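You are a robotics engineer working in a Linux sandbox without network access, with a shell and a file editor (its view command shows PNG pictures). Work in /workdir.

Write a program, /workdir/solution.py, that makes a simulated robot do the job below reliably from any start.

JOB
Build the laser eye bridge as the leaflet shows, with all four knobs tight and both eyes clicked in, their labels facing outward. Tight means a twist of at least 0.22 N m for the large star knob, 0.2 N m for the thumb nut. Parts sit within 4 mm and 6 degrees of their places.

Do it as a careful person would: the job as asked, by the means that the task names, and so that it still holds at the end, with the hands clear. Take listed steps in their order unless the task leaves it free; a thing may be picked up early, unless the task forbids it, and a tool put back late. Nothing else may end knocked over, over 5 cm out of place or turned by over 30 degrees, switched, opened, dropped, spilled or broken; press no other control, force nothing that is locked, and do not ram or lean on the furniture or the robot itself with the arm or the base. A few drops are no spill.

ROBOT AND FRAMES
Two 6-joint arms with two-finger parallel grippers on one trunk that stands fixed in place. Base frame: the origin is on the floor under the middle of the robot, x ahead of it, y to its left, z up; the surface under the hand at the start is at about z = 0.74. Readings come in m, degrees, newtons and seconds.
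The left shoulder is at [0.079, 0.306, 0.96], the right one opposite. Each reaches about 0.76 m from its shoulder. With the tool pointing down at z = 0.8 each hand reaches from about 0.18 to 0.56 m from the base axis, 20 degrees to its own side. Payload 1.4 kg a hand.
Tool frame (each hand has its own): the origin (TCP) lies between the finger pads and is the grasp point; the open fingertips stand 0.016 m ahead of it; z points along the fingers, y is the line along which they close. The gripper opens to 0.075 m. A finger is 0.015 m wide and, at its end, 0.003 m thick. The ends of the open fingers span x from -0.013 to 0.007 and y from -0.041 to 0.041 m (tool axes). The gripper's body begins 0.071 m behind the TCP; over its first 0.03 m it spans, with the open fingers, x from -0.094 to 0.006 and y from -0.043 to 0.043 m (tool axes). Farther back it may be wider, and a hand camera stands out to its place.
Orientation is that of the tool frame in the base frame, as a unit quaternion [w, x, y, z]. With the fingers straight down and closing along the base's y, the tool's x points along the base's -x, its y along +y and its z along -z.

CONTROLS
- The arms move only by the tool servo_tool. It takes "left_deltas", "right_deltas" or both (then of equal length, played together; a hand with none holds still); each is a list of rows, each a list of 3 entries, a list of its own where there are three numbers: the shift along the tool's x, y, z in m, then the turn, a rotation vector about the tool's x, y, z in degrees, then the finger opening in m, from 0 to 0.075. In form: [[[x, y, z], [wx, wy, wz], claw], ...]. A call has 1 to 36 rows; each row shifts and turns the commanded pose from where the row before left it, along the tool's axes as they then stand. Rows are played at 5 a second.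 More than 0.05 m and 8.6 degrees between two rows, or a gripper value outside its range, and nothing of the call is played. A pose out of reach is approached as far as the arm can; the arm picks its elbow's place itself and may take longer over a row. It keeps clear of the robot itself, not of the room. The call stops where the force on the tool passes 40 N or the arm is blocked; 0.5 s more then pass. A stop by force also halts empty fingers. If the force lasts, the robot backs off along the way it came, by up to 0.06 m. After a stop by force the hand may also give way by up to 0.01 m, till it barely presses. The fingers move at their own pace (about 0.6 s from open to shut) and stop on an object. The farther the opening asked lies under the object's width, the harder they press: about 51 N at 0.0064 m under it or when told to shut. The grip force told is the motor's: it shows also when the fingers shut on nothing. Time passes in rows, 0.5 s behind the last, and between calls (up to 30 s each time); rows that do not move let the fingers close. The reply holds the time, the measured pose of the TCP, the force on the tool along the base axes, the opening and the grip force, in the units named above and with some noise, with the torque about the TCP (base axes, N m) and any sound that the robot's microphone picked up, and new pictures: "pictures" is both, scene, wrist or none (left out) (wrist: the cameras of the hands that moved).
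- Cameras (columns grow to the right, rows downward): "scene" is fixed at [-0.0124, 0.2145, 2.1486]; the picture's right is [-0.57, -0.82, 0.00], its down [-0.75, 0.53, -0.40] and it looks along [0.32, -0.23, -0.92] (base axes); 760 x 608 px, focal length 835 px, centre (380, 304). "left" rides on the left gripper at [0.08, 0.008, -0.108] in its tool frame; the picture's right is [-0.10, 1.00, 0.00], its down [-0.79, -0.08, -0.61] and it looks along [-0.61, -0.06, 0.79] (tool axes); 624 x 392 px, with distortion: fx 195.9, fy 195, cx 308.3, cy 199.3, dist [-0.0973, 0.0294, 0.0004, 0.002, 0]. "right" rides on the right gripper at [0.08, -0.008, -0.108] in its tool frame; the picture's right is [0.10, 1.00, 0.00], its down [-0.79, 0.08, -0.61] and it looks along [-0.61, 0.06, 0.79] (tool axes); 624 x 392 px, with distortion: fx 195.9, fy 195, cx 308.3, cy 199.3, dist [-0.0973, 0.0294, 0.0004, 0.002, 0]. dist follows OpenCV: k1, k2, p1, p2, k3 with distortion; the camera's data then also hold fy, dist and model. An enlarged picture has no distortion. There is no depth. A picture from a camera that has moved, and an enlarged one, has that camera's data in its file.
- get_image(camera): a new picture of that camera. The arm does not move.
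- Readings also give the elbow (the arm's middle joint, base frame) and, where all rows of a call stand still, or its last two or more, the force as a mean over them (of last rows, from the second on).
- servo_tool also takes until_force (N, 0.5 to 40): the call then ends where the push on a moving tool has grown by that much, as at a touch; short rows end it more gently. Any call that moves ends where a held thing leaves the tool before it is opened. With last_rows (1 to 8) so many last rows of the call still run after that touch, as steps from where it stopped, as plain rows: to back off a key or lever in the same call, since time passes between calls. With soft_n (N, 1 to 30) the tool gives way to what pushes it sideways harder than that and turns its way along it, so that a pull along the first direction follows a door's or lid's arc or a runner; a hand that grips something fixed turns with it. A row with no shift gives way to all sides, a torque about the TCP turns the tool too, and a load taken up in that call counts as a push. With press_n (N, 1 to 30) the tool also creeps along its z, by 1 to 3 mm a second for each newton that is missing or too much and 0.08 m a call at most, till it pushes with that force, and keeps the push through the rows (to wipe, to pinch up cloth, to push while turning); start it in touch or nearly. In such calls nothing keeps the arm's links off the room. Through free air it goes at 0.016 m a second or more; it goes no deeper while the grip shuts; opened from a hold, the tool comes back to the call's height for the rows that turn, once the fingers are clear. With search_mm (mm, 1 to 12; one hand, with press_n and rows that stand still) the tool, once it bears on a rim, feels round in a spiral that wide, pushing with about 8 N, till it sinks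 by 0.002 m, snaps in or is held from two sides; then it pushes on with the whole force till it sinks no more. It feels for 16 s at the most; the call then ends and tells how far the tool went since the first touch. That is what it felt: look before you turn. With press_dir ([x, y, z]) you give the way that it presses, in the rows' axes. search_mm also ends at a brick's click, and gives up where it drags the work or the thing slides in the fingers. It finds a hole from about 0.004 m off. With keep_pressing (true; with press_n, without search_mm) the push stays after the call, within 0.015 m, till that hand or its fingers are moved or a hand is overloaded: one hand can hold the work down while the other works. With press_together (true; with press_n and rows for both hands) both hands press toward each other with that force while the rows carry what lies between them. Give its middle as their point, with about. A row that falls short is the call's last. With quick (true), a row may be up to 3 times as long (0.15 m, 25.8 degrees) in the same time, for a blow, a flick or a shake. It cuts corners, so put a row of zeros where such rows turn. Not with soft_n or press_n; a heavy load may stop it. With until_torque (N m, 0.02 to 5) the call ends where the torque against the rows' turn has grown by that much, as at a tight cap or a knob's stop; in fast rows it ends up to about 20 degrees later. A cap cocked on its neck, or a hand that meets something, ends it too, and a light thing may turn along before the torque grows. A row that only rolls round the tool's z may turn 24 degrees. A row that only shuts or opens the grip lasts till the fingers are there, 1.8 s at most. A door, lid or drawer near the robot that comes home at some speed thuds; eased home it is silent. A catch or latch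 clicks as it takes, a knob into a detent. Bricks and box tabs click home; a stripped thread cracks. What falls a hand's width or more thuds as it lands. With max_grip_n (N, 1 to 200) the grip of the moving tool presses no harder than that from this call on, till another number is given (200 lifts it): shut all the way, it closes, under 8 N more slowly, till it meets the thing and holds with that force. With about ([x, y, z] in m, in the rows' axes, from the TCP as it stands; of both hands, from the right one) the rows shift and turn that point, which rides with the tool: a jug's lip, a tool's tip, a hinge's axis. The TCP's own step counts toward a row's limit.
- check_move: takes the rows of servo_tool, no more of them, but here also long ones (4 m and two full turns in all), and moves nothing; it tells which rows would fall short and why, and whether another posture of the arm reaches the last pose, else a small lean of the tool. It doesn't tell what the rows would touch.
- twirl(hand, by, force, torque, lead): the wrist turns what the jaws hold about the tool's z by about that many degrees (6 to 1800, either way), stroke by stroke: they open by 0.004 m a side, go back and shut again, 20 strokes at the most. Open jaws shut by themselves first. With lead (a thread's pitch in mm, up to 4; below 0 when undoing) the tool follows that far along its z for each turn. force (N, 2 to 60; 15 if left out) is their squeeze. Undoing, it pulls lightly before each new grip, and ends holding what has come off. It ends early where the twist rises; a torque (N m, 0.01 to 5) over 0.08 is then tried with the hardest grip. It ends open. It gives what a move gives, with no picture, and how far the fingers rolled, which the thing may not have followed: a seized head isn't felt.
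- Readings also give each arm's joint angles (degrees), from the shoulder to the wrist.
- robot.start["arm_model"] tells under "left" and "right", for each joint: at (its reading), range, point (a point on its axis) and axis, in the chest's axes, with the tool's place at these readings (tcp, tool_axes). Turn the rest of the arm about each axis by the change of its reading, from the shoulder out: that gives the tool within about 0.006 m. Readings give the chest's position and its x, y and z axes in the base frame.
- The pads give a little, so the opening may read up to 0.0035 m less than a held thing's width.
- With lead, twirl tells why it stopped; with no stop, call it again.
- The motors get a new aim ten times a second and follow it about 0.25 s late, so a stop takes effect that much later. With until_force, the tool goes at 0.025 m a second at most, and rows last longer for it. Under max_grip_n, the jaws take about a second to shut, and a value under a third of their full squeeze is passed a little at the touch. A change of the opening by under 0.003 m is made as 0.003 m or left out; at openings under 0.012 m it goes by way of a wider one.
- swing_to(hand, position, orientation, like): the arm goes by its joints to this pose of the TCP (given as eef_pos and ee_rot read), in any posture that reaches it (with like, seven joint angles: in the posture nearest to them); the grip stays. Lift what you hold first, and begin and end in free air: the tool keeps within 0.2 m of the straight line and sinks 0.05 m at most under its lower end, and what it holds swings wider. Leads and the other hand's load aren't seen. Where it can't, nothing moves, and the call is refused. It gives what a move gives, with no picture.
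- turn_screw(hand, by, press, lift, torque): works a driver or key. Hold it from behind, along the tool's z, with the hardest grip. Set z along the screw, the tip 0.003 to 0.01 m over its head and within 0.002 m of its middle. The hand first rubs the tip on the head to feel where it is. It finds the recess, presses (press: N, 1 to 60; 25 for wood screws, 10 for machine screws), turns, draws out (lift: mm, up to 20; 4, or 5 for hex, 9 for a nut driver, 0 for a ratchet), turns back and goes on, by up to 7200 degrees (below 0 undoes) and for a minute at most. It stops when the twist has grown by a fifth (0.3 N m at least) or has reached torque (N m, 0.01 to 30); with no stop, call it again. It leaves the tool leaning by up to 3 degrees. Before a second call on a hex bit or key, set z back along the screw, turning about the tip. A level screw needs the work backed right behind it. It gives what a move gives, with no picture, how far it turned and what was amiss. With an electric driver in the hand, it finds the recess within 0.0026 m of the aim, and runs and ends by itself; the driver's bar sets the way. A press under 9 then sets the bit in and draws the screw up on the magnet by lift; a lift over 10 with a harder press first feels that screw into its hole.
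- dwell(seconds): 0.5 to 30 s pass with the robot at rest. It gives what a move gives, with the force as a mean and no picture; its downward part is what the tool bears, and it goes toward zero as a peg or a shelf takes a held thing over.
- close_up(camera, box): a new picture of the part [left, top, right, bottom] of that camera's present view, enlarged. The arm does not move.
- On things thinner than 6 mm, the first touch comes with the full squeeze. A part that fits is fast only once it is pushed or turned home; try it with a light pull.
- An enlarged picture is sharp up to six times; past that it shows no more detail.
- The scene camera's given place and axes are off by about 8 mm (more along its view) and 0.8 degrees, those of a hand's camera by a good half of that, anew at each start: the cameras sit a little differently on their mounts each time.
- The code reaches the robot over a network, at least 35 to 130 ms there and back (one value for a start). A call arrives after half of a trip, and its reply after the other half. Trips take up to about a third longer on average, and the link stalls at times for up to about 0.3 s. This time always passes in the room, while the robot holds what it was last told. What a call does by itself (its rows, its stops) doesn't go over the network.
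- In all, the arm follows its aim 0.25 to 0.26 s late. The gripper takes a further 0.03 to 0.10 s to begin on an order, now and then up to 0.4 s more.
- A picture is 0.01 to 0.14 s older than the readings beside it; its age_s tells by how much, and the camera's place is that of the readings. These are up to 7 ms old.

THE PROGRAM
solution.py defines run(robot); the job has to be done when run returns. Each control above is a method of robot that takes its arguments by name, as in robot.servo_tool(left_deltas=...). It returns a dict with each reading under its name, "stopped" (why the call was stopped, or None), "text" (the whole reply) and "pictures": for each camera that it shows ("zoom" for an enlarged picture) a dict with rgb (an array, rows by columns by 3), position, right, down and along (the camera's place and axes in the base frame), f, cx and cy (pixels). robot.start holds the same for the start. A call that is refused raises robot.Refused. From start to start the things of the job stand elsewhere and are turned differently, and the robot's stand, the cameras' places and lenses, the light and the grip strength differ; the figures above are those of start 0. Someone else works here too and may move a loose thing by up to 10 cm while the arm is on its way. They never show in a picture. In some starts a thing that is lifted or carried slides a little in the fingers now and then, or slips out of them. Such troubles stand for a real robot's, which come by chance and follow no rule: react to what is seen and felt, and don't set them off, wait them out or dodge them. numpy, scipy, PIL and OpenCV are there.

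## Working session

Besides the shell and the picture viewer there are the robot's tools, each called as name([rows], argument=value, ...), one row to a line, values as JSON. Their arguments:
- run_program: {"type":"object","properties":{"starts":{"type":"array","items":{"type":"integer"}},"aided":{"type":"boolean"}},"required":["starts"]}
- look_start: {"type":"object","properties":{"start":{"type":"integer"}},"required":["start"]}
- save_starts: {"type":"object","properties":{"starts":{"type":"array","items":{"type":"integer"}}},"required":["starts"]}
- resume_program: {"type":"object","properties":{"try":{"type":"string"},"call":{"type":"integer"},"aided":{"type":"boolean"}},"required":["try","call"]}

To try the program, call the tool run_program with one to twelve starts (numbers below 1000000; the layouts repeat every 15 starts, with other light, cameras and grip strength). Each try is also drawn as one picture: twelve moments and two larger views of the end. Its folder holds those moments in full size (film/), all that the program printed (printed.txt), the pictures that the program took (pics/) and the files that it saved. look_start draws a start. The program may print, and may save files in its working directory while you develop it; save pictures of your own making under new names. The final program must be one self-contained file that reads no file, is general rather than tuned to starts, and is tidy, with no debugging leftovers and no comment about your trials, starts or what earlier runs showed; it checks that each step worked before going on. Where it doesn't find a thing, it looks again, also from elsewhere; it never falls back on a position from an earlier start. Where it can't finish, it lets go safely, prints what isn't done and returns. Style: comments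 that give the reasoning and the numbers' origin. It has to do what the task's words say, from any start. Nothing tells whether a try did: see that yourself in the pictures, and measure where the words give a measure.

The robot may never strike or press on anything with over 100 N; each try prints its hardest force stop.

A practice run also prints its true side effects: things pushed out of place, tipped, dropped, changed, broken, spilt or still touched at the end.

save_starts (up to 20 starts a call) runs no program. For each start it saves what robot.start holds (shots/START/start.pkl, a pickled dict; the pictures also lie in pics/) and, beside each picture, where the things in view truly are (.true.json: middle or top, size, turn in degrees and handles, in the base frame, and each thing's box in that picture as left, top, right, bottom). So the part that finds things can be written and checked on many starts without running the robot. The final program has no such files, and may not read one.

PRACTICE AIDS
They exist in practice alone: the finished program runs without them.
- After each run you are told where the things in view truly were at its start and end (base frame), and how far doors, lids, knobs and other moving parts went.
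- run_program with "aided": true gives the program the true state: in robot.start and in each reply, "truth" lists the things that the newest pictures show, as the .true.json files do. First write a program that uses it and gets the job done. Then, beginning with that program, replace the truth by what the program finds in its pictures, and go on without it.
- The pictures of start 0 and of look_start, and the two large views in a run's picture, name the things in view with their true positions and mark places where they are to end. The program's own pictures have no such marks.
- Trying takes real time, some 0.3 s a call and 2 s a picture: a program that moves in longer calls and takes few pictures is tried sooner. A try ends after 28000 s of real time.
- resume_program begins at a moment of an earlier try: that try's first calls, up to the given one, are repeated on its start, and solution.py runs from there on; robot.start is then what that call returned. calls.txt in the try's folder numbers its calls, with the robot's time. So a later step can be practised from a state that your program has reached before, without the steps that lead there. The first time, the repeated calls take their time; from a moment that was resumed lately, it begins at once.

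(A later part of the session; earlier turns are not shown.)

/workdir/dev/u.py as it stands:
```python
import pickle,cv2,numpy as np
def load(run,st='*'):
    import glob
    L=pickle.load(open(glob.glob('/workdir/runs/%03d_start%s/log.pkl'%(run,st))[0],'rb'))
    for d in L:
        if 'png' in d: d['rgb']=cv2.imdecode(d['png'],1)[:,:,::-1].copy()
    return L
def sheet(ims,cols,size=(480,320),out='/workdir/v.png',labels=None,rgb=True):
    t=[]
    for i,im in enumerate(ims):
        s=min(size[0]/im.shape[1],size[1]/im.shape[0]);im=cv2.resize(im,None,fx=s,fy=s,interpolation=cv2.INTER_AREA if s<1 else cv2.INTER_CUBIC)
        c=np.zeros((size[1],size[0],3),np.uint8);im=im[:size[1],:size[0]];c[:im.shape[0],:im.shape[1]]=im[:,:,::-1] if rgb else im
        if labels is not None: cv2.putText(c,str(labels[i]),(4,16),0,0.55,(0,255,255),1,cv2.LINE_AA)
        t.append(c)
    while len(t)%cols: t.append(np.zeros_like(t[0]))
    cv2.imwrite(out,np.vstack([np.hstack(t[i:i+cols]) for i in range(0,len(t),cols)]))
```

```bash
cd /workdir; cat src/10_geometry.py src/20_vision.py
```

```text
"""Builds the laser eye bridge that the leaflet shows.

The arms are soft and read their own pose a few degrees wrong, while the parts fit within a
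millimetre. So the program works by sight:

1. Each hand looks at its own fingers and at the screwed-down base from several sides. That gives
   the errors of its joints and of its camera's mount.
2. The loose parts are found by colour and measured by laying their outlines on enlarged pictures.
3. For each step of the leaflet a planner picks arm and grasp. Where no single grasp reaches from the
   part to its place, the part is set down on the way and taken anew.
4. Above its place the held part and the place are measured in the same picture, lined up, and
   joined. Each step is checked before the next begins.

Lengths are in metres and angles in radians, except where a table says millimetres or degrees.
"""
import itertools
from collections import namedtuple

import cv2
import numpy as np
from scipy.optimize import least_squares
from scipy.spatial import ConvexHull
from scipy.spatial.transform import Rotation

MM = 1e-3
DEG = np.pi / 180
TABLE = 0.74                    # the table's top, from the task
UP = np.array([0., 0., 1.])


class Mishap(Exception):
    """Something did not go as planned; the step can be tried again."""


class GiveUp(Exception):
    """The job cannot be finished."""


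# ----------------------------------------------------------------------------------------------
# Poses: 4 x 4 matrices, or stacks of them
# ----------------------------------------------------------------------------------------------

def turn(axis, angle):
    """Pose that turns by `angle` about coordinate axis 0, 1 or 2."""
    i, j = (axis + 1) % 3, (axis + 2) % 3
    T = np.zeros(np.shape(angle) + (4, 4))
    T[..., axis, axis] = T[..., 3, 3] = 1
    T[..., i, i] = T[..., j, j] = np.cos(angle)
    T[..., j, i] = np.sin(angle)
    T[..., i, j] = -T[..., j, i]
    return T


def frame(R=np.eye(3), p=(0., 0., 0.)):
    T = np.zeros(np.broadcast_shapes(np.shape(R)[:-2], np.shape(p)[:-1]) + (4, 4))
    T[..., :3, :3], T[..., :3, 3], T[..., 3, 3] = R, p, 1
    return T


def shift(x=0., y=0., z=0.):
    return frame(p=np.stack(np.broadcast_arrays(x, y, z), -1))


def inverse(T):
    R = np.swapaxes(T[..., :3, :3], -1, -2)
    return frame(R, -(R @ T[..., :3, 3:])[..., 0])


def pose_of(x):
    """Pose from a shift and a rotation vector."""
    return frame(Rotation.from_rotvec(x[..., 3:]).as_matrix(), x[..., :3])


def vector_of(T):
    return np.concatenate([T[..., :3, 3], Rotation.from_matrix(T[..., :3, :3]).as_rotvec()], -1)


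def place(T, points):
    return np.asarray(points) @ T[:3, :3].T + T[:3, 3]


def about(point, T):
    """The motion T, carried out about `point` instead of the origin."""
    return frame(p=point) @ T @ frame(p=-np.asarray(point))


def unit(v):
    v = np.asarray(v, float)
    return v / (np.linalg.norm(v, axis=-1, keepdims=True) + 1e-12)


def length(v):
    return np.linalg.norm(v, axis=-1)


def spread(mm, degrees):
    """Six standard deviations of a pose, from one or three numbers each."""
    return np.r_[np.broadcast_to(mm, 3) * MM, np.broadcast_to(degrees, 3) * DEG]


def pointing(azimuth, tilt):
    """Tool with level jaws, its fingers leaning from straight down toward `azimuth`."""
    return turn(2, azimuth) @ turn(1, np.pi - tilt)


# ----------------------------------------------------------------------------------------------
# The arm's chain. Lengths and joint ranges are those of robot.start["arm_model"].
# ----------------------------------------------------------------------------------------------

SHOULDER_OUT, UPPER_ARM, FOREARM, ELBOW_OUT, WRIST = 0.02, 0.264, 0.245, 0.06, 0.074
WRIST_TO_TCP = np.array([0.044, 0., 0.1663])
ELBOW_STRAIGHT = np.arctan2(ELBOW_OUT, FOREARM)
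# Some degrees inside the true ranges, since the command has to lead the joint against friction.
# The elbow stays bent by 12 degrees, which costs 3 mm of reach and keeps it off its singularity.
JOINT_LOW = np.array([-110, -60, 12 + ELBOW_STRAIGHT / DEG, -84, -84, -114]) * DEG
JOINT_HIGH = np.array([110, 114, 170, 84, 84, 114]) * DEG


def chain(q):
    """Elbow, forearm's end, wrist frame and tool frame, seen from the shoulder."""
    a, b, c = q[..., 1], q[..., 1] + q[..., 2], q[..., 1] + q[..., 2] + q[..., 3]
    out = np.stack([np.cos(q[..., 0]), np.sin(q[..., 0]), 0 * a], -1)

    def step(r, z):
        return out * r[..., None] + UP * z[..., None]

    elbow = step(SHOULDER_OUT + UPPER_ARM * np.sin(a), UPPER_ARM * np.cos(a))
    end = elbow + step(FOREARM * np.sin(b) - ELBOW_OUT * np.cos(b), FOREARM * np.cos(b) + ELBOW_OUT * np.sin(b))
    wrist = frame(p=end + step(WRIST * np.sin(c), WRIST * np.cos(c))) @ turn(2, q[..., 0]) @ turn(1, c)
    return elbow, end, wrist, wrist @ turn(0, q[..., 4]) @ turn(2, q[..., 5]) @ frame(p=WRIST_TO_TCP)


def joints_for(T):
    """Inverse of `chain`, elbow up. Out of reach, the elbow comes out straight."""
    R = T[..., :3, :3]
    w = T[..., :3, 3] - R @ WRIST_TO_TCP
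    heading = np.arctan2(w[..., 1], w[..., 0])
    M = turn(2, -heading)[..., :3, :3] @ R
    pitch = np.arctan2(M[..., 0, 2], M[..., 2, 2]) % (2 * np.pi)
    r = np.hypot(w[..., 0], w[..., 1]) - SHOULDER_OUT - WRIST * np.sin(pitch)
    z = w[..., 2] - WRIST * np.cos(pitch)
    a, b = UPPER_ARM, np.hypot(FOREARM, ELBOW_OUT)
    bend = np.arccos(np.clip((r * r + z * z - a * a - b * b) / (2 * a * b), -1, 1))
    lift = np.arctan2(r, z) - np.arctan2(b * np.sin(bend), a + b * np.cos(bend))
    elbow = bend + ELBOW_STRAIGHT
    return np.stack([heading, lift, elbow, pitch - lift - elbow, -np.arcsin(np.clip(M[..., 1, 2], -1, 1)),
                     np.arctan2(M[..., 1, 0], M[..., 1, 1])], -1)


def room(q):
    """How far the tightest joint is from its limit; negative beyond it."""
    return np.minimum(q - JOINT_LOW, JOINT_HIGH - q).min(-1)


def gravity_load(q):
    """Rough share of the arm's weight that bends each joint, about 1 at full stretch."""
    a, b, c = q[..., 1], q[..., 1] + q[..., 2], q[..., 1] + q[..., 2] + q[..., 3]
    hand = np.sin(c) * np.cos(q[..., 4])
    elbow = 0.12 * hand + 0.5 * np.sin(b - ELBOW_STRAIGHT)
    return np.stack([0 * a, elbow + 0.8 * np.sin(a), elbow, hand, np.sin(q[..., 4]) * np.cos(c), 0 * a], -1)


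def jacobian(pose, q):
    """Change of the shift and the turn of pose(q), in the outer axes, with each joint."""
    T = pose(q + 1e-6 * np.vstack([np.zeros(6), np.eye(6)]))
    turns = Rotation.from_matrix(T[1:, :3, :3] @ T[0, :3, :3].T).as_rotvec()
    return np.hstack([T[1:, :3, 3] - T[0, :3, 3], turns]).T / 1e-6


def difference(goal, T):
    """Shift and turn, in the outer axes, that bring T to goal."""
    return np.r_[goal[:3, 3] - T[:3, 3], Rotation.from_matrix(goal[:3, :3] @ T[:3, :3].T).as_rotvec()]


# ----------------------------------------------------------------------------------------------
# Vision: known outlines are laid on pictures
# ----------------------------------------------------------------------------------------------

def given_pose(picture):
    axes = np.array([picture["right"], picture["down"], picture["along"]]).T
    return frame(Rotation.from_matrix(axes).as_matrix(), picture["position"])


class View:
    """A picture with its camera's pose. `mask` marks what the robot itself covers."""

    def __init__(self, picture, camera, T):
        self.camera, self.T = camera, T
        self.image = picture["rgb"].astype(np.float32)
        self.size = np.array(self.image.shape[1::-1])
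        self.focal = np.array([picture["f"], picture.get("fy", picture["f"])])
        self.centre = np.array([picture["cx"], picture["cy"]]) - 0.5     # pixels count from their middles
        self.dist = np.array(picture["dist"], float) if picture.get("dist") is not None else None
        self.mask = np.zeros(self.image.shape[:2], np.uint8)
        self.grains = {}

    def project(self, points):
        """Pixels and depths of points."""
        v = (np.asarray(points) - self.T[:3, 3]) @ self.T[:3, :3]
        x = np.clip(v[..., :2] / np.maximum(v[..., 2:], MM), -20, 20)
        if self.dist is not None:
            k1, k2, p1, p2 = self.dist[:4]
            a, b = x[..., 0], x[..., 1]
            r = a * a + b * b
            gain = 1 + k1 * np.minimum(r, 6) + k2 * np.minimum(r, 6) ** 2
            x = np.stack([a * gain + 2 * p1 * a * b + p2 * (r + 2 * a * a),
                          b * gain + p1 * (r + 2 * b * b) + 2 * p2 * a * b], -1)
        return x * self.focal + self.centre, v[..., 2]

    def rays(self, pixels):
        """Directions of sight, scaled to a depth of 1."""
        x = (np.asarray(pixels, float) - self.centre) / self.focal
        if self.dist is not None:
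            x = cv2.undistortPointsIter(x.reshape(-1, 1, 2), np.eye(3), self.dist, None, None,
                                        (3, 20, 1e-6)).reshape(x.shape)
        return np.concatenate([x, np.ones_like(x[..., :1])], -1) @ self.T[:3, :3].T

    def at_height(self, pixels, z):
        d = self.rays(pixels)
        return self.T[:3, 3] + d * ((z - self.T[2, 3]) / np.minimum(d[..., 2:], -1e-3))

    def pixels(self, point, size):
        """How many pixels a length spans near a point."""
        return self.focal[0] * size / max(self.project(point)[1], 0.02)

    def sample(self, pixels, image=None):
        grid = np.asarray(pixels, np.float32)
        out = cv2.remap(self.image if image is None else image, grid.reshape(len(grid), -1, 2), None,
                        cv2.INTER_LINEAR, borderMode=cv2.BORDER_REPLICATE)
        return out.reshape(grid.shape[:-1] + out.shape[2:])

    def shows(self, points):
        """Which points lie in the picture and off the mask."""
        pixels, depth = self.project(points)
        ok = (depth > 0.01) & ((pixels > 3) & (pixels < self.size - 4)).all(-1)
        if ok.any():
            ok[ok] = self.sample(pixels[ok], self.mask) == 0
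        return ok

    def paint(self, mask, shape, T, grow=0.):
        """Marks in `mask` what the shape covers, and `grow` metres around it."""
        for corners in shape.hulls:
            corners = place(T, corners)
            pixels, depth = self.project(corners)
            if (depth > 0.005).sum() > 2:
                hull = cv2.convexHull(np.clip(pixels[depth > 0.005], -4000, 4000).round().astype(np.int32))
                cv2.fillConvexPoly(mask, hull, 255)
                cv2.polylines(mask, [hull], True, 255, 2 + int(min(2 * self.pixels(corners.mean(0), grow), 200)))

    def paint_balls(self, mask, centres, radii):
        pixels, depth = self.project(centres)
        for p, d, r in zip(pixels, depth, radii):
            if d > 2 * r and np.abs(p).max() < 4000:
                cv2.circle(mask, (int(p[0]), int(p[1])), int(1.2 * self.focal[0] * r / d) + 2, 255, -1)

    def grain(self, step):
        """Edge directions as doubled angles, of even strength, at every step-th pixel."""
        if step not in self.grains:
            image = cv2.GaussianBlur(self.image, (0, 0), 0.7 * step)
            gx, gy = cv2.Sobel(image, -1, 1, 0) / 8, cv2.Sobel(image, -1, 0, 1) / 8
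            power = (gx * gx + gy * gy).sum(2) + (6 / step) ** 2           # weaker slopes are noise
            g = np.dstack([(gx * gx - gy * gy).sum(2), 2 * (gx * gy).sum(2)]) / power[..., None]
            g[self.mask > 0] = 0
            self.grains[step] = cv2.GaussianBlur(g, (0, 0), 0.6 * step)[::step, ::step]
        return self.grains[step]


def rectangle(a, b, z, x=0., y=0.):
    return np.array([[x + i * a / 2, y + j * b / 2, z] for i, j in ((1, -1), (1, 1), (-1, 1), (-1, -1))], float)


def circle(diameter, z, x=0., y=0., lobes=0., n=48):
    """With `lobes`, six waves of that depth are cut into the rim."""
    t = np.arange(n) * 2 * np.pi / n
    r = diameter / 2 - lobes * (1 - np.cos(6 * t)) / 2
    return np.c_[x + r * np.cos(t), y + r * np.sin(t), np.full(n, z)]


DARK = (-1, -1, -1)


class Shape:
    """The edges that a thing shows and the convex pieces that hide them; built in millimetres.

    An edge has the normals of its two faces, a weight as a silhouette, a weight as a crease, and
    perhaps a tint: the way in which the colour changes on entering the thing.
    """

    def __init__(self):
        self.table = np.zeros((0, 20))
        self.planes, self.hulls = [], []

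    def edges(self, a, b, n1, n2, crease=1., tint=(0, 0, 0), weight=1., inward=None):
        inward = -(n1 + n2) if inward is None else inward
        columns = [a * MM, b * MM, n1, n2, unit(inward), unit(tint), np.reshape(crease, (-1, 1)), weight]
        self.table = np.vstack([self.table, np.hstack([c * np.ones((len(a), 1)) for c in columns])])
        return self

    def solid(self, corners):
        hull = ConvexHull(np.asarray(corners) * MM)
        self.planes.append(np.unique(hull.equations.round(6), axis=0))
        self.hulls.append(hull.points[hull.vertices])
        return self

    def loft(self, rings, crease=1., skip=(), solid=True, **look):
        """A body through rings that run counterclockwise, stacked along their normal."""
        V = np.array(rings, float)
        W = np.roll(V, -1, 1)
        sides = unit(np.cross(W[1:] - V[:-1], V[1:] - W[:-1]))
        n = V.shape[1]
        up = unit(np.cross(V[0, n // 4] - V[0, 0], V[0, n // 2] - V[0, 0])) * np.ones((n, 1))
        faces = [-up, *sides, up]

        def add(a, b, n1, n2):
            self.edges(a, b, n1, n2, crease * ((n1 * n2).sum(1) < 0.6), **look)

        for k in range(len(V)):
            if k not in skip:
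                add(V[k], W[k], faces[k], faces[k + 1])
            if k and length(V[k, 0] - V[k - 1, 0]) > 1.5:
                add(V[k - 1], V[k], np.roll(faces[k], 1, 0), faces[k])
        return self.solid(V[:, ::max(1, n // 12)].reshape(-1, 3)) if solid else self

    def block(self, width, y0, y1, z0, z1, x=0., **look):
        return self.loft([rectangle(width, y1 - y0, z, x, (y0 + y1) / 2) for z in (z0, z1)], **look)

    def mark(self, ring, normal=UP, **look):
        """A closed line on a flat face."""
        normal, ahead = np.array(normal, float), np.roll(ring, -1, 0)
        return self.edges(ring, ahead, normal, normal, inward=np.cross(normal, ahead - ring), **look)

    def add(self, other, T):
        R, table = T[:3, :3], other.table.copy()
        table[:, :15] = (table[:, :15].reshape(-1, 5, 3) @ R.T).reshape(-1, 15)
        table[:, :6] += np.tile(T[:3, 3], 2)
        self.table = np.vstack([self.table, table])
        self.planes += [H @ inverse(T) for H in other.planes]
        self.hulls += [place(T, corners) for corners in other.hulls]
        return self

    def hides(self, points, eye, slack=0.25 * MM):
        """Which lines of sight go deeper than `slack` through one of the pieces."""
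        hidden = np.zeros(len(points), bool)
        for H in self.planes:
            a, b = points @ H[:, :3].T + H[:, 3] + slack, H[:, :3] @ eye + H[:, 3] + slack
            near = np.flatnonzero(~((a > 0) & (b > 0)).any(1))
            if len(near):
                a = a[near]
                t = a / (a - b + 1e-15)
                hidden[near] |= np.where(a > 0, t, 0).max(1) < np.where(b > 0, t, 1).min(1)
        return hidden


Outline = namedtuple("Outline", "points pixels normals tint weight")
Fit = namedtuple("Fit", "T quality support covariance")


def outline(shape, T, view, others=(), step=4.):
    """Points every `step` pixels along the edges that the view should show. Normals point inward."""
    E = shape.table
    eye = place(inverse(T), view.T[:3, 3])
    sight = eye - (E[:, 0:3] + E[:, 3:6]) / 2
    front1, front2 = (E[:, 6:9] * sight).sum(1) > 0, (E[:, 9:12] * sight).sum(1) > 0
    rim = (front1 != front2) | (front1 & (E[:, 6:9] == E[:, 9:12]).all(1))
    keep = rim | (front1 & front2 & (E[:, 18] > 0))
    E, rim = E[keep], rim[keep]
    ends, depth = view.project(place(T, E[:, :6].reshape(-1, 2, 3)))
    count = np.where((depth > 0.01).all(1), np.minimum(length(ends[:, 0] - ends[:, 1]) / step, 250), 0)
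    first = np.r_[0, np.cumsum(count)]
    t = np.arange(0.5, first[-1])
    k = np.searchsorted(first, t, "right") - 1
    points = E[k, :3] + (E[k, 3:6] - E[k, :3]) * ((t - first[k]) / count[k])[:, None]
    ok = view.shows(place(T, points))
    ok[ok] = ~shape.hides(points[ok], eye)
    for other, pose in others:
        back = inverse(pose)
        ok[ok] = ~other.hides(place(back @ T, points[ok]), place(back, view.T[:3, 3]), -0.3 * MM)
    points, E, rim = points[ok], E[k[ok]], rim[k[ok]]
    pixels, ahead, inside = view.project(place(T, [points, points + 1e-4 * unit(E[:, 3:6] - E[:, :3]),
                                                   points + 1e-4 * E[:, 12:15]]))[0]
    normals = unit(ahead - pixels)[:, ::-1] * [-1, 1]
    normals *= np.where((normals * (inside - pixels)).sum(1) < 0, -1, 1)[:, None]
    return Outline(points, pixels, normals, E[:, 15:18] * rim[:, None], E[:, 19] * np.where(rim, 1, E[:, 18]))


def nearest_edges(view, line, reach):
    """For each point of an outline: the way along its normal to the likeliest edge, and its clarity."""
    s = np.arange(-np.ceil(reach) - 2, np.ceil(reach) + 2.01, 0.5)
    across, along = line.normals[:, None, None], line.normals[:, None, None, ::-1] * [1, -1]
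    profile = view.sample(line.pixels[:, None, None] + s[:, None, None] * across
                          + np.array([-1.5, 0, 1.5])[:, None] * along).mean(2)
    slope = (profile[:, 4:] + profile[:, 3:-1] - profile[:, 1:-3] - profile[:, :-4]) / 2
    rise = np.where(line.tint.any(1)[:, None], np.maximum((slope * line.tint[:, None]).sum(2), 0), length(slope))
    s, middle = s[3:-3], rise[:, 1:-1]
    peak = (middle >= rise[:, :-2]) & (middle > rise[:, 2:])
    j = np.argmax(peak * np.sqrt(middle) * np.exp(-0.5 * (s / (0.8 * reach)) ** 2), 1)
    i = np.arange(len(j))
    a, b, c = rise[i, j], rise[i, j + 1], rise[i, j + 2]
    offset = s[j] + 0.25 * np.clip((a - c) / np.minimum(a - 2 * b + c, -1e-6), -1, 1)
    return offset, np.clip((b - 5) / 20, 0, 1) * peak[i, j]          # the cameras' grain is under 5 levels


def fit(shape, expected, views, sigma, reach=(6, 4, 3, 2, 1.5), others=(), axes=None, start=None):
    """Moves a shape till its edges lie on the pictures' edges.

    It may stray from `expected` by about `sigma`, counted in `axes` (a frame in the world; if left
    out, level axes at its origin). Quality is the share of the outline that was found within a pixel.
    """
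    axes = frame(p=expected[:3, 3]) if axes is None else axes
    inner = inverse(axes) @ expected
    x = np.zeros(6) if start is None else vector_of(inverse(axes) @ start @ inverse(inner))
    prior = np.diag(sigma ** -2.)
    for span in reach:
        poses = axes @ pose_of(x + 1e-5 * np.vstack([np.zeros(6), np.eye(6)])) @ inner
        rows = []
        for view in views:
            line = outline(shape, poses[0], view, others)
            if len(line.points) > 2:
                moved = view.project(line.points @ np.swapaxes(poses[1:, :3, :3], 1, 2) + poses[1:, None, :3, 3])[0]
                slopes = ((moved - line.pixels) * line.normals).sum(2).T / 1e-5
                rows.append(np.c_[(slopes, *nearest_edges(view, line, span), line.weight)])
        if not rows:
            return Fit(poses[0], 0., 0, np.diag(sigma ** 2))
        rows = np.vstack(rows)
        J, (offset, clarity, weight), step = rows[:, :6], rows[:, 6:].T, np.zeros(6)
        for scale in span / np.arange(1, 5):
            w = clarity * weight / (1 + ((offset - J @ step) / max(scale, 0.35)) ** 2) ** 2 / max(1, span / 2) ** 2
            H = J.T @ (J * w[:, None]) + prior
            step = np.linalg.solve(H, J.T @ (w * offset) - prior @ x)
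        x = x + step
    found = (np.abs(offset - J @ step) < 1) & (clarity > 0)
    return Fit(axes @ pose_of(x) @ inner, (found * weight).sum() / weight.sum(), int(found.sum()), np.linalg.inv(H))


def seek(shape, poses, view, radius, others=(), level=True, step=2):
    """Slides the outline of each pose over the picture by up to `radius` metres; the best come first.

    With `level` the thing keeps its height, otherwise its distance from the camera.
    """
    middle = np.vstack(shape.hulls or [shape.table[:, :3]]).mean(0)
    r = int(min(view.pixels(place(poses[0], middle), radius), 260) / step) + 1
    grain = np.moveaxis(cv2.copyMakeBorder(view.grain(step), r, r + 1, r, r + 1, cv2.BORDER_CONSTANT), 2, 0).copy()
    found = []
    for T in poses:
        line = outline(shape, T, view, others, 2. * step)
        if len(line.points) < 8:
            continue
        some = slice(None, None, 1 + len(line.points) // 150)
        nx, ny = line.normals[some].T
        wanted = (np.c_[nx * nx - ny * ny, 2 * nx * ny] * line.weight[some, None]).tolist()
        score = np.zeros((2 * r + 1, 2 * r + 1), np.float32)
        for (u, v), (a, b) in zip(np.round(line.pixels[some] / step).astype(int), wanted):
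            window = grain[:, v:v + 2 * r + 1, u:u + 2 * r + 1]
            score += a * window[0] + b * window[1]
        v, u = np.unravel_index(score.argmax(), score.shape)
        point = place(T, line.points.mean(0))
        pixel, depth = view.project(point)
        pixel = pixel + step * np.array([u - r, v - r])
        there = view.at_height(pixel, point[2]) if level else view.T[:3, 3] + view.rays(pixel) * depth
        found.append((score.max() / line.weight[some].sum(), frame(p=there - point) @ T))
    return [T for _, T in sorted(found, key=lambda f: -f[0])]


def locate(shape, poses, views, radius, sigma, others=(), level=True, tries=3):
    """Best fit near any of the poses."""
    size = views[0].pixels(poses[0][:3, 3], np.ptp(shape.table[:, :3], axis=0).max())
    step = int(np.clip(size / 70, 1, 3))
    fits = [fit(shape, T, views, sigma, (3 * step, 2 * step + 1, 3, 2, 1.5), others)
            for T in seek(shape, poses, views[0], radius, others, level, step)[:tries]]
    return max(fits, key=lambda f: f.quality, default=Fit(poses[0], 0., 0, np.diag(sigma ** 2)))


def steady_fit(shape, expected, views, sigma, **options):
    """A fit from a good guess, tried with a short and a long reach, as either may catch a wrong edge."""
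    fits = [fit(shape, expected, views, sigma, reach, **options)
            for reach in ((4, 3, 2, 1.5, 1.5), (14, 9, 6, 4, 3, 2, 1.5))]
    return max(fits, key=lambda f: f.quality)
```

```bash
cd /workdir; cat src/30_things.py
```

```text
# ----------------------------------------------------------------------------------------------
# The things, in millimetres, as measured on enlarged pictures. Each has its origin at the middle
# of its foot and stands as in the finished bridge: x along the bar, y away from the eyes, z up.
# ----------------------------------------------------------------------------------------------

SOCKET_X, STUD_X, FRAME_Y, POCKET_Y = 125., 45., -22.5, -22.5
PLATE_TOP, FRAME_TOP, SOCKET_TOP = 6., 10.9, 34.
POST_FOOT, POST_BODY, POST_TOP = 28., 110., 154.
SPACER_TOP, BAR_TOP, BAR_STUD_TOP = 18., 16., 28.
TAB_BOTTOM, TAB_TOP, POCKET_TOP, POCKET_FLOOR = 54.5, 58., 22.1, 3.

# The middle of a finger's rounded end, in the tool frame. A grasp puts this point on the part.
PINCH = np.array([-1.5, 0., 7.]) * MM


def base_shape():
    shape = Shape().mark(rectangle(319.05, 93.65, PLATE_TOP - 0.6, 0, -7.53), tint=(1, -0.7, 1), weight=0.5)
    shape.mark(rectangle(119.8, 15.8, PLATE_TOP, 0, 18.1), tint=DARK)                   # the name plate
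    for x in (-SOCKET_X, SOCKET_X):
        shape.block(32, -16, 16, PLATE_TOP, SOCKET_TOP, x).mark(rectangle(15.3, 15.3, SOCKET_TOP, x), weight=0.5)
    outer, inner = (np.array([rectangle(a, b, z, 0, FRAME_Y) for z in (PLATE_TOP, FRAME_TOP)])
                    for a, b in ((149.9, 33.8), (141.5, 25.4)))
    shape.loft(outer, crease=0, tint=DARK, solid=False)
    walls = unit(np.cross(UP, np.roll(inner[0], -1, 0) - inner[0]))
    shape.edges(inner[0], np.roll(inner[0], -1, 0), walls, -UP, 0, DARK)
    shape.edges(inner[1], np.roll(inner[1], -1, 0), walls, UP, 0, DARK)
    for i in range(4):
        shape.solid(np.vstack([outer[:, [i - 1, i]], inner[:, [i - 1, i]]]).reshape(-1, 3))
    return shape


def leaflet_shape():
    """An A3 board that leans back by 34 degrees."""
    back, high = 297 * np.sin(34 * DEG), 297 * np.cos(34 * DEG)
    face = np.array([[-210, 0, 0], [210, 0, 0], [210, back, high], [-210, back, high]])
    foot = rectangle(420, back, 0, 0, back / 2)
    return Shape().mark(face, unit([0, -high, back]), tint=(1, 1, 1)).solid(np.vstack([face, foot]))


def post_shape():
    shape = Shape().loft([circle(19, POST_FOOT), circle(19, POST_BODY - 1), circle(17, POST_BODY)], crease=0.3)
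    shape.loft([circle(7.3, POST_BODY), circle(7.3, POST_TOP - 1), circle(6, POST_TOP)], 0.3, [0], weight=0.7)
    return shape.block(12, -6, 6, 0, POST_FOOT, skip=[1])


def bar_shape():
    shape = Shape().block(289.9, -8.93, 8.93, 0, BAR_TOP)
    for side in (-1, 1):
        shape.mark(circle(9.9, BAR_TOP, side * SOCKET_X), tint=DARK)
        shape.loft([circle(7.9, z, side * STUD_X) for z in (BAR_TOP, BAR_STUD_TOP)], skip=[0], weight=0.6)
    return shape


def knob_shape(diameter, lobes, tint):
    """A head with six lobes and rounded edges on a bright collar."""
    steps = ((2.3, 14), (0.7, 14.35), (0, 15.15), (0, 24.35), (0.7, 25.15), (2.3, 25.5))
    shape = Shape().loft([circle(diameter - less, z, lobes=lobes, n=72) for less, z in steps], 0, tint=tint)
    return shape.loft([circle(18.9, 0), circle(18.9, 14)], 0, [1], weight=0.5)


def hanger_shape():
    shape = Shape().block(29.7, -13.35, 13.35, TAB_BOTTOM, TAB_TOP).mark(circle(9.9, TAB_TOP))
    shape.block(29.7, 9.7, 13.35, 43.2, TAB_BOTTOM, skip=[1])
    shape.block(29.7, -13.35, -9.6, POCKET_TOP, TAB_BOTTOM, skip=[0, 1])
    return shape.block(47.2, -35.6, -9.4, 0, POCKET_TOP).mark(rectangle(43.2, 20.2, POCKET_TOP, 0, POCKET_Y))


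def eye_shape():
    rings = [rectangle(39.9 - less, 16.9 - less, z) for less, z in ((2.8, 0), (0, 1.4), (0, 48.6), (2.8, 50))]
    return Shape().loft(rings, 0.3, tint=DARK)


def finger_shape(side):
    """Rows: z, back edge, inner and outer face (from the pad's plane), in the tool frame."""
    rows = ((-51.4, -92, .55, 24), (-37.4, -58, .55, 18.2), (-23.4, -39, .55, 12.3), (-11.4, -28, .55, 7.5),
            (0.6, -20.7, .55, 5.5), (11.6, -11.2, .55, 3.5), (14.6, -5.5, .1, 2))
    rings = [rectangle(5.4 - x, outer - inner, z, (5.4 + x) / 2, side * (inner + outer) / 2)
             for z, x, inner, outer in rows]
    shape = Shape().loft(rings, 0, [0], False, tint=DARK)
    for i in (0, 2, 4):
        shape.solid(np.vstack(rings[i:i + 3]))
    return shape.solid(np.vstack([rectangle(108, 27, z, -48, side * 13.5) for z in (-80, -51)]))


FINGERS = {side: finger_shape(side) for side in (-1, 1)}
PALM = Shape().solid(np.vstack([rectangle(100, 90, z, -42) for z in (-105, -60)]))


def hand_shape(width):
    shape = Shape().add(PALM, np.eye(4))
    for side, finger in FINGERS.items():
        shape.add(finger, shift(y=side * width / 2))
    return shape


def hand_balls(side):
    """Balls that fill the hand: x, y, z and radius, and how far each moves with the opening.

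    Those away from the fingertips are a few millimetres too large, as errors of tilt count more there.
    """
    balls = []
    for z, radius, xs in ((14, 1.5, (4.5, -0.5, -5.5)), (10, 2, (4, -3, -10)), (4, 2.6, (3.5, -6, -15.5)),
                          (-3, 3.2, (3, -9, -20)), (-11, 4.2, (2, -11, -24)), (-20, 6, (1, -15, -31)),
                          (-30, 8.5, (-1, -21, -41)), (-42, 11.5, (-3, -26, -47, -66)),
                          (-56, 14, (-5, -32, -59, -86)), (-71, 15, (-5, -33, -61, -89))):
        balls += [(x, sign * radius, z, radius, sign / 2) for x in xs for sign in (-1, 1)]
    balls += [(x, y, -80, 17, 0) for x in (-7, -34, -61, -88) for y in (-29, 0, 29)]          # palm
    balls += [(-44, 0, z, 35, 0) for z in (-105, -135, -165, -195)] + [(-86, 0, -97, 21, 0)]  # body
    balls += [(x, side * 5, -121, 9, 0) for x in (0, 17, 34, 51, 68)]                         # camera's stalk
    balls += [(86 + x, side * 8 + y, -117 + z, 6, 0)                                          # its cube
              for x, z in ((13, 2), (-2, 13), (-13, -2), (2, -13)) for y in (-9, 9)] + [(86, side * 8, -117, 14, 0)]
    balls = np.array(balls, float)
    return balls[:, :3] * MM, balls[:, 3] * MM, balls[:, 4]


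class Obstacles:
    """Boxes, each with a pose, half sizes, a radius for its upright edges and a skin all round."""

    def __init__(self, rows=()):
        self.rows = list(rows)
        self.back = inverse(np.array([row[0] for row in self.rows]).reshape(-1, 4, 4)).astype(np.float32)
        self.sizes = np.array([row[1:] for row in self.rows], np.float32).reshape(-1, 5)

    def distances(self, points, pick=slice(None)):
        back, sizes = self.back[pick], self.sizes[pick]
        flat = points.reshape(-1, 3).astype(np.float32)
        x, y, z = (np.abs(flat @ back[:, i, :3].T + back[:, i, 3]) - sizes[:, i] for i in range(3))
        side = np.hypot(np.maximum(x + sizes[:, 3], 0), np.maximum(y + sizes[:, 3], 0)) - sizes[:, 3]
        return (np.hypot(np.maximum(side, 0), np.maximum(z, 0)) - sizes[:, 4]).reshape(points.shape[:-1] + (-1,))

    def gap(self, centres, radii):
        """Least free space round each set of balls, counted up to 3 cm."""
        middle = centres.reshape(-1, 3).mean(0)
        near = self.distances(middle) < (length(centres - middle) + radii).max() + 0.03
        if not near.any():
            return np.full(centres.shape[:-2], 0.03)
        return np.minimum((self.distances(centres, near).min(-1) - radii).min(-1), 0.03)


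class Kind:
    """What is known about a sort of thing.

    boxes:  (x, y, z0, z1, size in x, size in y, round) that hold it, for keeping clear
    copies: the turns that leave it the same
    grips:  (pinch point, closing direction, width, cost); the hand may come from any side round
            that direction. Costs count against a plain, firm grasp.
    """

    def __init__(self, name, colour, shape, boxes, copies=(np.eye(4),), grips=()):
        self.name, self.colour, self.shape, self.copies = name, colour, shape, np.array(copies)
        self.boxes = [(shift(x * MM, y * MM, (z0 + z1) / 2 * MM), a / 2 * MM, b / 2 * MM, (z1 - z0) / 2 * MM,
                       is_round * a / 2 * MM) for x, y, z0, z1, a, b, is_round in boxes]
        self.corners = np.vstack(shape.hulls)
        volumes = [a * b * c for _, a, b, c, _ in self.boxes]
        self.middle = np.average([box[0][:3, 3] for box in self.boxes], 0, volumes)
        self.radius = length(self.corners - self.middle).max()
        self.balls = self.fill()
        if grips:
            self.grasps, self.widths, self.costs = self.all_grasps(grips)
            self.rests = self.all_rests()

    def obstacles(self, T, skin=0.):
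        return [(T @ pose, a, b, c, radius, skin) for pose, a, b, c, radius in self.boxes]

    def fill(self):
        """Points on the thing's hull pieces, 12 mm apart at most."""
        points = []
        for pose, a, b, c, radius in self.boxes:
            steps = [np.linspace(-h, h, 2 + int(h / 0.006)) for h in (a, b, c)]
            grid = np.array(list(itertools.product(*steps)))
            if radius:
                grid[:, :2] = unit(grid[:, :2]) * np.minimum(length(grid[:, :2]), radius)[:, None]
            points.append(place(pose, grid))
        return np.vstack(points)

    def all_grasps(self, grips):
        """Tool poses in the thing's frame, every 5 degrees round each grip, where the hand has room."""
        centres, radii, opens = hand_balls(0)
        body, found = Obstacles(self.obstacles(np.eye(4))), []
        for point, axis, width, cost in grips:
            axis = unit(axis)
            x = unit(np.cross(axis, UP if abs(axis[2]) < 0.9 else [0, 1, 0]))
            start = frame(np.c_[x, axis, np.cross(x, axis)], np.array(point) * MM)
            poses = start @ turn(1, np.arange(0, 360, 5) * DEG) @ frame(p=-PINCH)
            balls = centres + np.outer(opens * (width + 3) * MM, [0, 1, 0])
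            free = body.gap(balls @ np.swapaxes(poses[:, :3, :3], 1, 2) + poses[:, None, :3, 3], radii) > 0
            found += [(pose, width * MM, cost) for pose in poses[free]]
        return (np.array(column) for column in zip(*found))

    def all_rests(self):
        """Poses in which it can lie on a level top, with its middle over the origin."""
        hull, ups = ConvexHull(self.corners), []
        for corners, plane in zip(hull.points[hull.simplices], hull.equations):
            sides = np.cross(np.roll(corners, -1, 0) - corners, self.middle - corners) @ plane[:3]
            new = all((self.copies[:, :3, :3] @ up @ -plane[:3]).max() < 0.97 for up in ups)
            if new and (sides.min() > -1e-9 or sides.max() < 1e-9):
                ups.append(-plane[:3])
        return [self.resting(frame(Rotation.align_vectors([UP], [up])[0].as_matrix()), (0, 0), 0.)
                for up in sorted(ups, key=lambda up: -up[2])]

    def resting(self, T, xy, level=TABLE):
        """Turned as T, with its middle over xy and its lowest point at `level`."""
        R = T[:3, :3]
        return frame(R, np.r_[np.asarray(xy)[:2] - (R @ self.middle)[:2], level - (self.corners @ R[2]).min()])


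def turns(count):
    return turn(2, np.arange(count) * 2 * np.pi / count)


def level_axis(degrees):
    return np.array([np.cos(degrees * DEG), np.sin(degrees * DEG), 0.])


def both_ways(grips):
    return [(point, sign * np.array(axis), width, cost) for point, axis, width, cost in grips for sign in (1, -1)]


def knob_kind(name, colour, diameter, lobes, flats, tint):
    return Kind(name, colour, knob_shape(diameter, lobes, tint),
                [(0, 0, 0, 14, 19, 19, True), (0, 0, 14, 26.5, flats + 1, flats + 1, True)], turns(6),
                [((0, 0, 21), Y, flats, 0), ((0, 0, 15), Y, flats, 1)])


X, Y = level_axis(0), level_axis(90)
BASE = Kind("base", "bright", base_shape(),
            [(0, -7.5, 0, PLATE_TOP, 320, 94, False), (0, FRAME_Y, 0, FRAME_TOP, 150, 34, False)]
            + [(x, 0, 0, SOCKET_TOP, 32, 32, False) for x in (-SOCKET_X, SOCKET_X)]
            + [(x, y, 0, 11, 10, 10, True) for x in (-149, 149) for y in (-44, 29)])
# As an obstacle the leaning board is a stair of boxes.
LEAFLET = Kind("leaflet", "bright", leaflet_shape(),
               [(0, 85 + z / 3, z, z + 15, 424, 170 - z / 1.5, False) for z in range(0, 120, 15)]
               + [(0, 125, 120, 250, 424, 90, False)])
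RACK = Kind("rack", "bright", Shape().block(120.5, -30.2, 30.2, 0, 31.3), [(0, 0, 0, 32, 121, 61, False)], turns(2))
# A pinch point 13 mm over the table keeps the fingertips 2 mm off it at any tilt. The strip is
# taken higher, to clear its frame.
STRIP = Kind("reflector strip", "orange", Shape().block(140, -12.05, 12.05, 0, 15, crease=0.5, tint=(1, -0.3, -0.7)),
             [(0, 0, 0, 15, 140, 24, False)], turns(2),
             [((x, 0, z), Y, 24, abs(x) / 60 + extra) for x in (-55, -35, -18, 0, 18, 35, 55)
              for z, extra in ((16, 0), (13, 0.2), (2, 0.2))]
             + both_ways([((x, y, 7.5), UP, 15, 0.3) for x in (-50, 0, 50) for y in (-4, 4)]))
POST = Kind("post", "bright", post_shape(),
            [(0, 0, 0, POST_FOOT, 12, 12, False), (0, 0, POST_FOOT, POST_BODY, 19, 19, True),
             (0, 0, POST_BODY, POST_TOP, 8, 8, True)], turns(4),
            [((0, 0, 88), level_axis(a), 19, 0) for a in range(0, 90, 10)])
SPACER = Kind("spacer", "blue",
              Shape().loft([circle(23, 0), circle(23, SPACER_TOP)], 0.5, tint=(-0.6, -0.4, 1))
              .mark(circle(9, SPACER_TOP), tint=DARK).mark(circle(9, 0)[::-1], -UP, tint=DARK),
              [(0, 0, 0, SPACER_TOP, 23, 23, True)],
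              [*turns(36), *turns(36) @ about([0, 0, SPACER_TOP / 2 * MM], turn(0, np.pi))],
              [((0, 0, 13), Y, 23, 0)])
# The bar often lies across the arm's reach, where only its round studs can be gripped.
BAR = Kind("cross bar", "bright", bar_shape(),
           [(0, 0, 0, BAR_TOP, 290, 18, False)] + [(x, 0, BAR_TOP, BAR_STUD_TOP, 8, 8, True) for x in (-STUD_X, STUD_X)],
           turns(2),
           [((x, 0, 13), Y, 18, abs(x) / 25) for x in (-15, 0, 15)]
           + both_ways([((0, y, 8), UP, 16, 0.3) for y in (-4, 4)])
           + [((STUD_X, 0, BAR_TOP + 12), level_axis(a), 8, 1 + abs(np.sin(a * DEG))) for a in range(0, 360, 10)])
STAR_KNOB = knob_kind("star knob", "dark", 37.4, 2.7, 34, DARK)
THUMB_NUT = knob_kind("thumb nut", "red", 26.7, 2., 24.2, (1, -1, -0.5))
HANGER = Kind("hanger", "bright", hanger_shape(),
              [(0, POCKET_Y, 0, POCKET_TOP, 47.2, 26.2, False), (0, -11.5, POCKET_TOP, TAB_TOP, 30, 4, False),
               (0, 0, TAB_BOTTOM, TAB_TOP, 30, 27, False), (0, 11.5, 43, TAB_TOP, 30, 4, False)],
              grips=both_ways([((0, -12, 59), X, 30, 0), ((0, -6, 53), X, 30, 0.2), ((0, 0, 54), Y, 27, 0.2)]
                              + [((0, y, z), X, 47.2, 0.4) for y, z in ((POCKET_Y, 14), (-17, 11), (-28, 11))]
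                              + [((x, POCKET_Y, 12), Y, 26.2, 0.6) for x in (-22, 22)]))
EYE = Kind("laser eye", "dark", eye_shape(), [(0, 0, 0, 50, 40, 17, False)],
           grips=both_ways([((0, y, z), X, 40, 0) for y in (-4.5, 4.5) for z in (7, 25, 43)]
                           + [((x, y, 25), UP, 50, 0.2) for y in (-4.5, 4.5) for x in (-13, 0, 13)]
                           + [((x, 0, z), Y, 17, 0.1) for x, z in ((0, 8), (0, 42), (-12, 25), (12, 25))]))
```

```bash
cd /workdir; cat src/40_arm.py; cat dev/mk.sh dev/S.py
```

```text
# ----------------------------------------------------------------------------------------------
# An arm: its calibration, its camera, and motion that allows for soft, sticky joints
# ----------------------------------------------------------------------------------------------

OPEN = 0.075
# From pushing on the table and from the lag of the readings behind the command.
STIFFNESS = np.array([80., 80., 80., 10., 10., 10.])                    # N m a radian
FRICTION = np.array([0.22, 0.7, 0.45, 0.35, 0.4, 0.3]) * DEG            # how far a command leads a moving joint
# The unknowns of a calibration: name, usual values, and how much they may differ from these.
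ERRORS = (("zero", np.zeros(6), np.array([1, 1, 1, 3, 3, 2]) * DEG),
          ("root", np.zeros(6), spread([10, 10, 5], [0.7, 0.8, 0.001])),
          ("mount", np.zeros(6), spread(6, 0.4)),
          ("play", np.array([0.15, 0.04, 0.01, 0.01, 0.04, 0.04]) * DEG, np.array([3, 2, 1, 1, 2, 2]) * DEG / 100),
          ("droop", np.array([0, 0.15, 0, 0.2, 0.25, 0]) * DEG, np.array([0.001, 2, 2, 2, 1.5, 0.001]) * DEG / 10))


class Calibration:
    """Where an arm and its camera truly are, given its readings."""

    def __init__(self, shoulder, camera, x):
        self.x = x
        self.zero, root, mount, self.play, self.droop = (usual + part * size for (_, usual, size), part
                                                         in zip(ERRORS, x.reshape(-1, 6)))
        self.root = frame(p=shoulder) @ pose_of(root)
        self.mount = camera @ pose_of(mount)

    def angles(self, links):
        return links + self.zero + self.droop * gravity_load(links + self.zero)

    def tool(self, links):
        return self.root @ chain(self.angles(links))[3]

    def links(self, T):
        angles = joints_for(inverse(self.root) @ T)
        return angles - self.zero - self.droop * gravity_load(angles)


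class Arm:
    """`links` are the joint readings less the gears' play; all paths are given in these."""

    def __init__(self, robot, name):
        self.robot, self.name, self.side = robot, name, 1 if name == "left" else -1
        model = robot.start["arm_model"][name]
        self.shoulder = np.array([*model["point"][0][:2], robot.start["chest position"][2] + model["point"][1][2]])
        self.q = self.from_degrees(model["at"])
        self.camera = inverse(self.read_pose(self.q)) @ given_pose(robot.start["pictures"][name])
        self.calibrate(np.zeros(6 * len(ERRORS)))
        self.centres, self.radii, self.opens = hand_balls(self.side)
        self.slack = np.zeros(6)            # where each gear stands in its play, -1 to 1
        self.way = np.zeros(6)              # the way each joint was last driven
        self.sent, self.aim = self.q.copy(), self.q.copy()       # the command, and the links it is to give
        self.band = FRICTION + self.true.play
        self.opening = self.width = robot.start[name + "_width"]
        self.reply, self.wide = robot.start, View(robot.start["pictures"][name], name, np.eye(4))
        self.held, self.in_hand = None, None

    def calibrate(self, x):
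        self.true = Calibration(self.shoulder, self.camera, x)

    def from_degrees(self, readings):
        """The seven readings (one of them a dummy) as the angles of `chain`; the left arm is mirrored."""
        signs = np.array([-self.side, 1, 1, 1, -self.side, -self.side])
        return (np.array(readings, float)[[0, 1, 3, 4, 5, 6]] - [0, 0, 0, 0, 90, 0]) * signs * DEG

    def read_pose(self, q):
        return frame(p=self.shoulder) @ chain(q)[3]

    @property
    def links(self):
        return self.q - self.true.play * self.slack

    @property
    def tool(self):
        return self.true.tool(self.links)

    def balls(self, links, width, load=None):
        """Centres and radii of balls that fill hand and forearm, and the points of a load in the tool frame."""
        elbow, end, wrist, tool = chain(self.true.angles(links))
        width = np.broadcast_to(width, links.shape[:-1])
        hand = self.centres + self.opens[:, None] * width[..., None, None] * Y
        if load is not None:
            hand = np.concatenate([hand, np.broadcast_to(load, hand.shape[:-2] + load.shape)], -2)
        hand = hand @ np.swapaxes(tool[..., :3, :3], -1, -2) + tool[..., None, :3, 3]
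        motor = wrist[..., :3, 3] - 0.065 * wrist[..., :3, 0]
        arm = np.stack([motor] + [end + (elbow - end) * t for t in np.linspace(0, 1, 6)], -2)
        radii = np.r_[np.full(7, 0.042), self.radii, np.zeros(0 if load is None else len(load))]
        return place(self.true.root, np.concatenate([arm, hand], -2)), radii

    def all_balls(self):
        """The whole arm as it stands."""
        centres, radii = self.balls(self.links, self.width)
        upper = np.linspace(centres[6], self.shoulder - 0.06 * UP, 8)
        return np.vstack([centres, upper]), np.r_[radii, np.full(8, 0.06)]

    # -- readings ------------------------------------------------------------------------------

    def refine(self, q, pose, T, sigma):
        """Joint readings are rounded to 0.1 degrees; a pose read with them is finer."""
        J = jacobian(pose, q) / sigma[:, None]
        return q + np.linalg.solve(J.T @ J + np.eye(6) / (0.04 * DEG) ** 2, J.T @ (difference(T, pose(q)) / sigma))

    def take(self, reply, passed=()):
        """Takes in the readings of a reply. `passed` are the readings expected on the way there."""
        self.reply, before = reply, self.q
        w, *xyz = reply[self.name + "_ee_rot"]
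        T = frame(Rotation.from_quat([*xyz, w]).as_matrix(), reply[self.name + "_eef_pos"])
        self.q = self.refine(self.from_degrees(reply[self.name + "_joint angles"]), self.read_pose, T, spread(0.1, 0.05))
        self.width = reply[self.name + "_width"]
        moved = np.where(np.abs(self.q - before) > 0.04 * DEG, self.q - before, 0)
        self.slack = np.clip(self.slack + moved / np.maximum(self.true.play, 1e-4), -1, 1)
        for q in passed:
            self.slack = np.where(np.abs(self.q - q) > 0.6 * DEG, np.sign(self.q - q), self.slack)

    def view(self, picture):
        self.q = self.refine(self.q, lambda q: self.read_pose(q) @ self.camera, given_pose(picture), spread(0.1, 0.01))
        tool = self.tool
        view = View(picture, self.name, tool @ self.true.mount)
        view.paint(view.mask, hand_shape(self.width), tool, 0.5 * MM)
        return view

    # -- motion --------------------------------------------------------------------------------

    def swing(self, q):
        """A move by the joints. Afterwards the commanded pose, which no reading tells, is known."""
        T = self.read_pose(q)
        x, y, z, w = Rotation.from_matrix(T[:3, :3]).as_quat()
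        before = self.q
        self.take(self.robot.swing_to(hand=self.name, position=T[:3, 3].tolist(), orientation=[w, x, y, z]), [before])
        self.sent, self.aim = q.copy(), self.links
        self.way = np.clip((self.sent - self.q) / FRICTION, -1, 1)

    def rows_to(self, start, end, opening, quick):
        """Rows that lead the command from one set of joint angles to another."""
        limit = 3 if quick else 1
        for count in itertools.count(1):
            poses = chain(np.linspace(start, end, count + 1))[3]
            steps = vector_of(inverse(poses[:-1]) @ poses[1:])
            if length(steps[:, :3]).max() < 0.049 * limit and length(steps[:, 3:]).max() < 8.5 * DEG * limit:
                return [[step[:3].tolist(), (step[3:] / DEG).tolist(), float(opening)] for step in steps]

    def follow(self, path, opening=None, free=True, rest=1, **options):
        """Drives the links along a path, a row for each entry, and tells why it was stopped, if it was.

        A joint that reverses has its command carried over the dead band at once. In free air the
        lag that is left at the end is taken as the new measure of friction and load.
        """
        path = np.reshape(path, (-1, 6))
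        openings = np.broadcast_to(self.opening if opening is None else opening, len(path))
        rows, last = [], self.aim
        for links, self.opening in zip(path, openings):
            step = links - last
            way = np.where(np.abs(step) > 0.004 * DEG, np.sign(step), self.way)
            command = self.sent + step + self.band * (way - self.way)
            rows += self.rows_to(self.sent, command, self.opening, options.get("quick"))
            self.sent, self.way, last = command, way, links
        rows += [[[0, 0, 0], [0, 0, 0], float(self.opening)]] * rest
        passed = np.vstack([self.aim, path[:-1]]) + self.true.play * self.slack
        for first in range(0, len(rows), 36):
            reply = self.robot.servo_tool(**{self.name + "_deltas": rows[first:first + 36]}, **options)
            if reply["stopped"]:
                break
        self.take(reply, () if reply["stopped"] else passed)
        self.aim = self.links if free or reply["stopped"] else last
        if reply["stopped"]:                # the robot has put its command where the tool stands
            self.sent, self.way = self.q.copy(), np.zeros(6)
        return reply["stopped"]

    def paced(self, corners, pace=1.):
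        """A path through joint-space corners, 35 mm or 7 degrees a row, that eases in and out."""
        fine = np.vstack([np.linspace(a, b, 8, endpoint=False) for a, b in zip(corners, corners[1:])] + [corners[-1]])
        poses = chain(fine)[3]
        steps = vector_of(inverse(poses[:-1]) @ poses[1:])
        effort = np.max([length(steps[:, :3]) / 0.035, length(steps[:, 3:]) / (7 * DEG),
                         np.abs(np.diff(fine, axis=0)).max(1) / (7 * DEG)], 0) / pace
        clock = np.r_[0, np.cumsum(effort + 1e-9)]
        count = int(np.ceil(clock[-1] + 1.5))
        speeds = np.minimum(np.minimum(0.5 * np.arange(1, count + 1), 0.12 * 3. ** np.minimum(np.arange(count), 3)[::-1]), 1)
        marks = np.cumsum(speeds) / speeds.sum() * clock[-1]
        return np.stack([np.interp(marks, clock, joint) for joint in fine.T], 1)

    def straight(self, T, pace=0.3):
        """The path on which the tool goes straight to T."""
        start = self.true.tool(self.aim)
        way = difference(T, start)
        share = np.linspace(0, 1, 2 + int(length(way[:3]) / 0.006 + length(way[3:]) / (3 * DEG)))[:, None]
        poses = frame(p=share * way[:3]) @ about(start[:3, 3], pose_of(share * np.r_[0, 0, 0, way[3:]])) @ start
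        links = self.true.links(poses[1:])
        if room(links).min() < -3.5 * DEG:
            raise Mishap("a pose is out of reach")
        return self.paced(np.vstack([self.aim, links]), pace)

    def line(self, T, pace=0.3, **options):
        stopped = self.follow(self.straight(T, pace), **options)
        if stopped:
            raise Mishap("the %s hand was stopped: %s" % (self.name, stopped))

    def settle(self, goal, tolerance, point=np.eye(4), rounds=6):
        """Nudges `point`, a frame on the tool, till it is within `tolerance` of goal.

        The light wrist joints start and stop most finely, so the others join in only if they must.
        """
        for _ in range(rounds):
            error = difference(goal, self.tool @ point) / tolerance
            if np.abs(error).max() < 1:
                return True
            J = jacobian(lambda links: self.true.tool(links) @ point, self.links) / tolerance[:, None]
            for joints in ([3], [4], [3, 4], [3, 4, 5], [1, 3, 4, 5], [1, 2, 3, 4, 5], [0, 1, 2, 3, 4, 5]):
                step, part = np.zeros(6), J[:, joints]
                step[joints] = np.linalg.solve(part.T @ part + np.eye(len(joints)) / (3 * DEG) ** 2, part.T @ error)
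                if np.abs(error - J @ step).max() < 0.65:
                    break
            step[np.abs(J * step).max(0) < 0.15] = 0
            self.aim = self.links
            if self.follow(self.aim + step * np.array([[0.5], [0.85], [1]])):
                raise Mishap("the %s hand was stopped" % self.name)
        return np.abs(difference(goal, self.tool @ point) / tolerance).max() < 1

    def grip(self, opening, **options):
        self.opening = opening
        self.take(self.robot.servo_tool(**{self.name + "_deltas": [[[0, 0, 0], [0, 0, 0], float(opening)]] * 2}, **options))


#!/bin/bash
# usage: mk.sh [extra dev files]; builds /workdir/solution.py from src + extras
cd /workdir; cat src/*.py "$@" > solution.py
import glob,sys,pickle,time,json
for f in sorted(glob.glob('/workdir/src/*.py')): exec(compile(open(f).read(),f,'exec'))
sys.path.insert(0,'/workdir/dev')
from u import sheet
np.set_printoptions(suppress=True,precision=2,linewidth=200)
def draw(v,items,scale=1,others=(),col=(255,255,0),im=None):
    if im is None: im=cv2.resize(v.image.astype(np.uint8),None,fx=scale,fy=scale,interpolation=cv2.INTER_CUBIC)
    for sh,T in items:
        for p in outline(sh,T,v,others,3.5).pixels: cv2.circle(im,tuple(np.round(((p+.5)*scale-.5)*16).astype(int).tolist()),8,col,-1,cv2.LINE_AA,4)
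    return im
def shot(st): return pickle.load(open('/workdir/shots/%d/start.pkl'%st,'rb'))
def truth(st):
    S={}
    for f in glob.glob('/workdir/shots/%d/pics/*.true.json'%st):
        J=json.load(open(f));J=J if isinstance(J,list) else J.get('things',J)
        for t in J: S[(t['name'],tuple(t['centre']))]=t
    return list(S.values())
class Fake:
    def __init__(s,st): s.start=shot(st)
```

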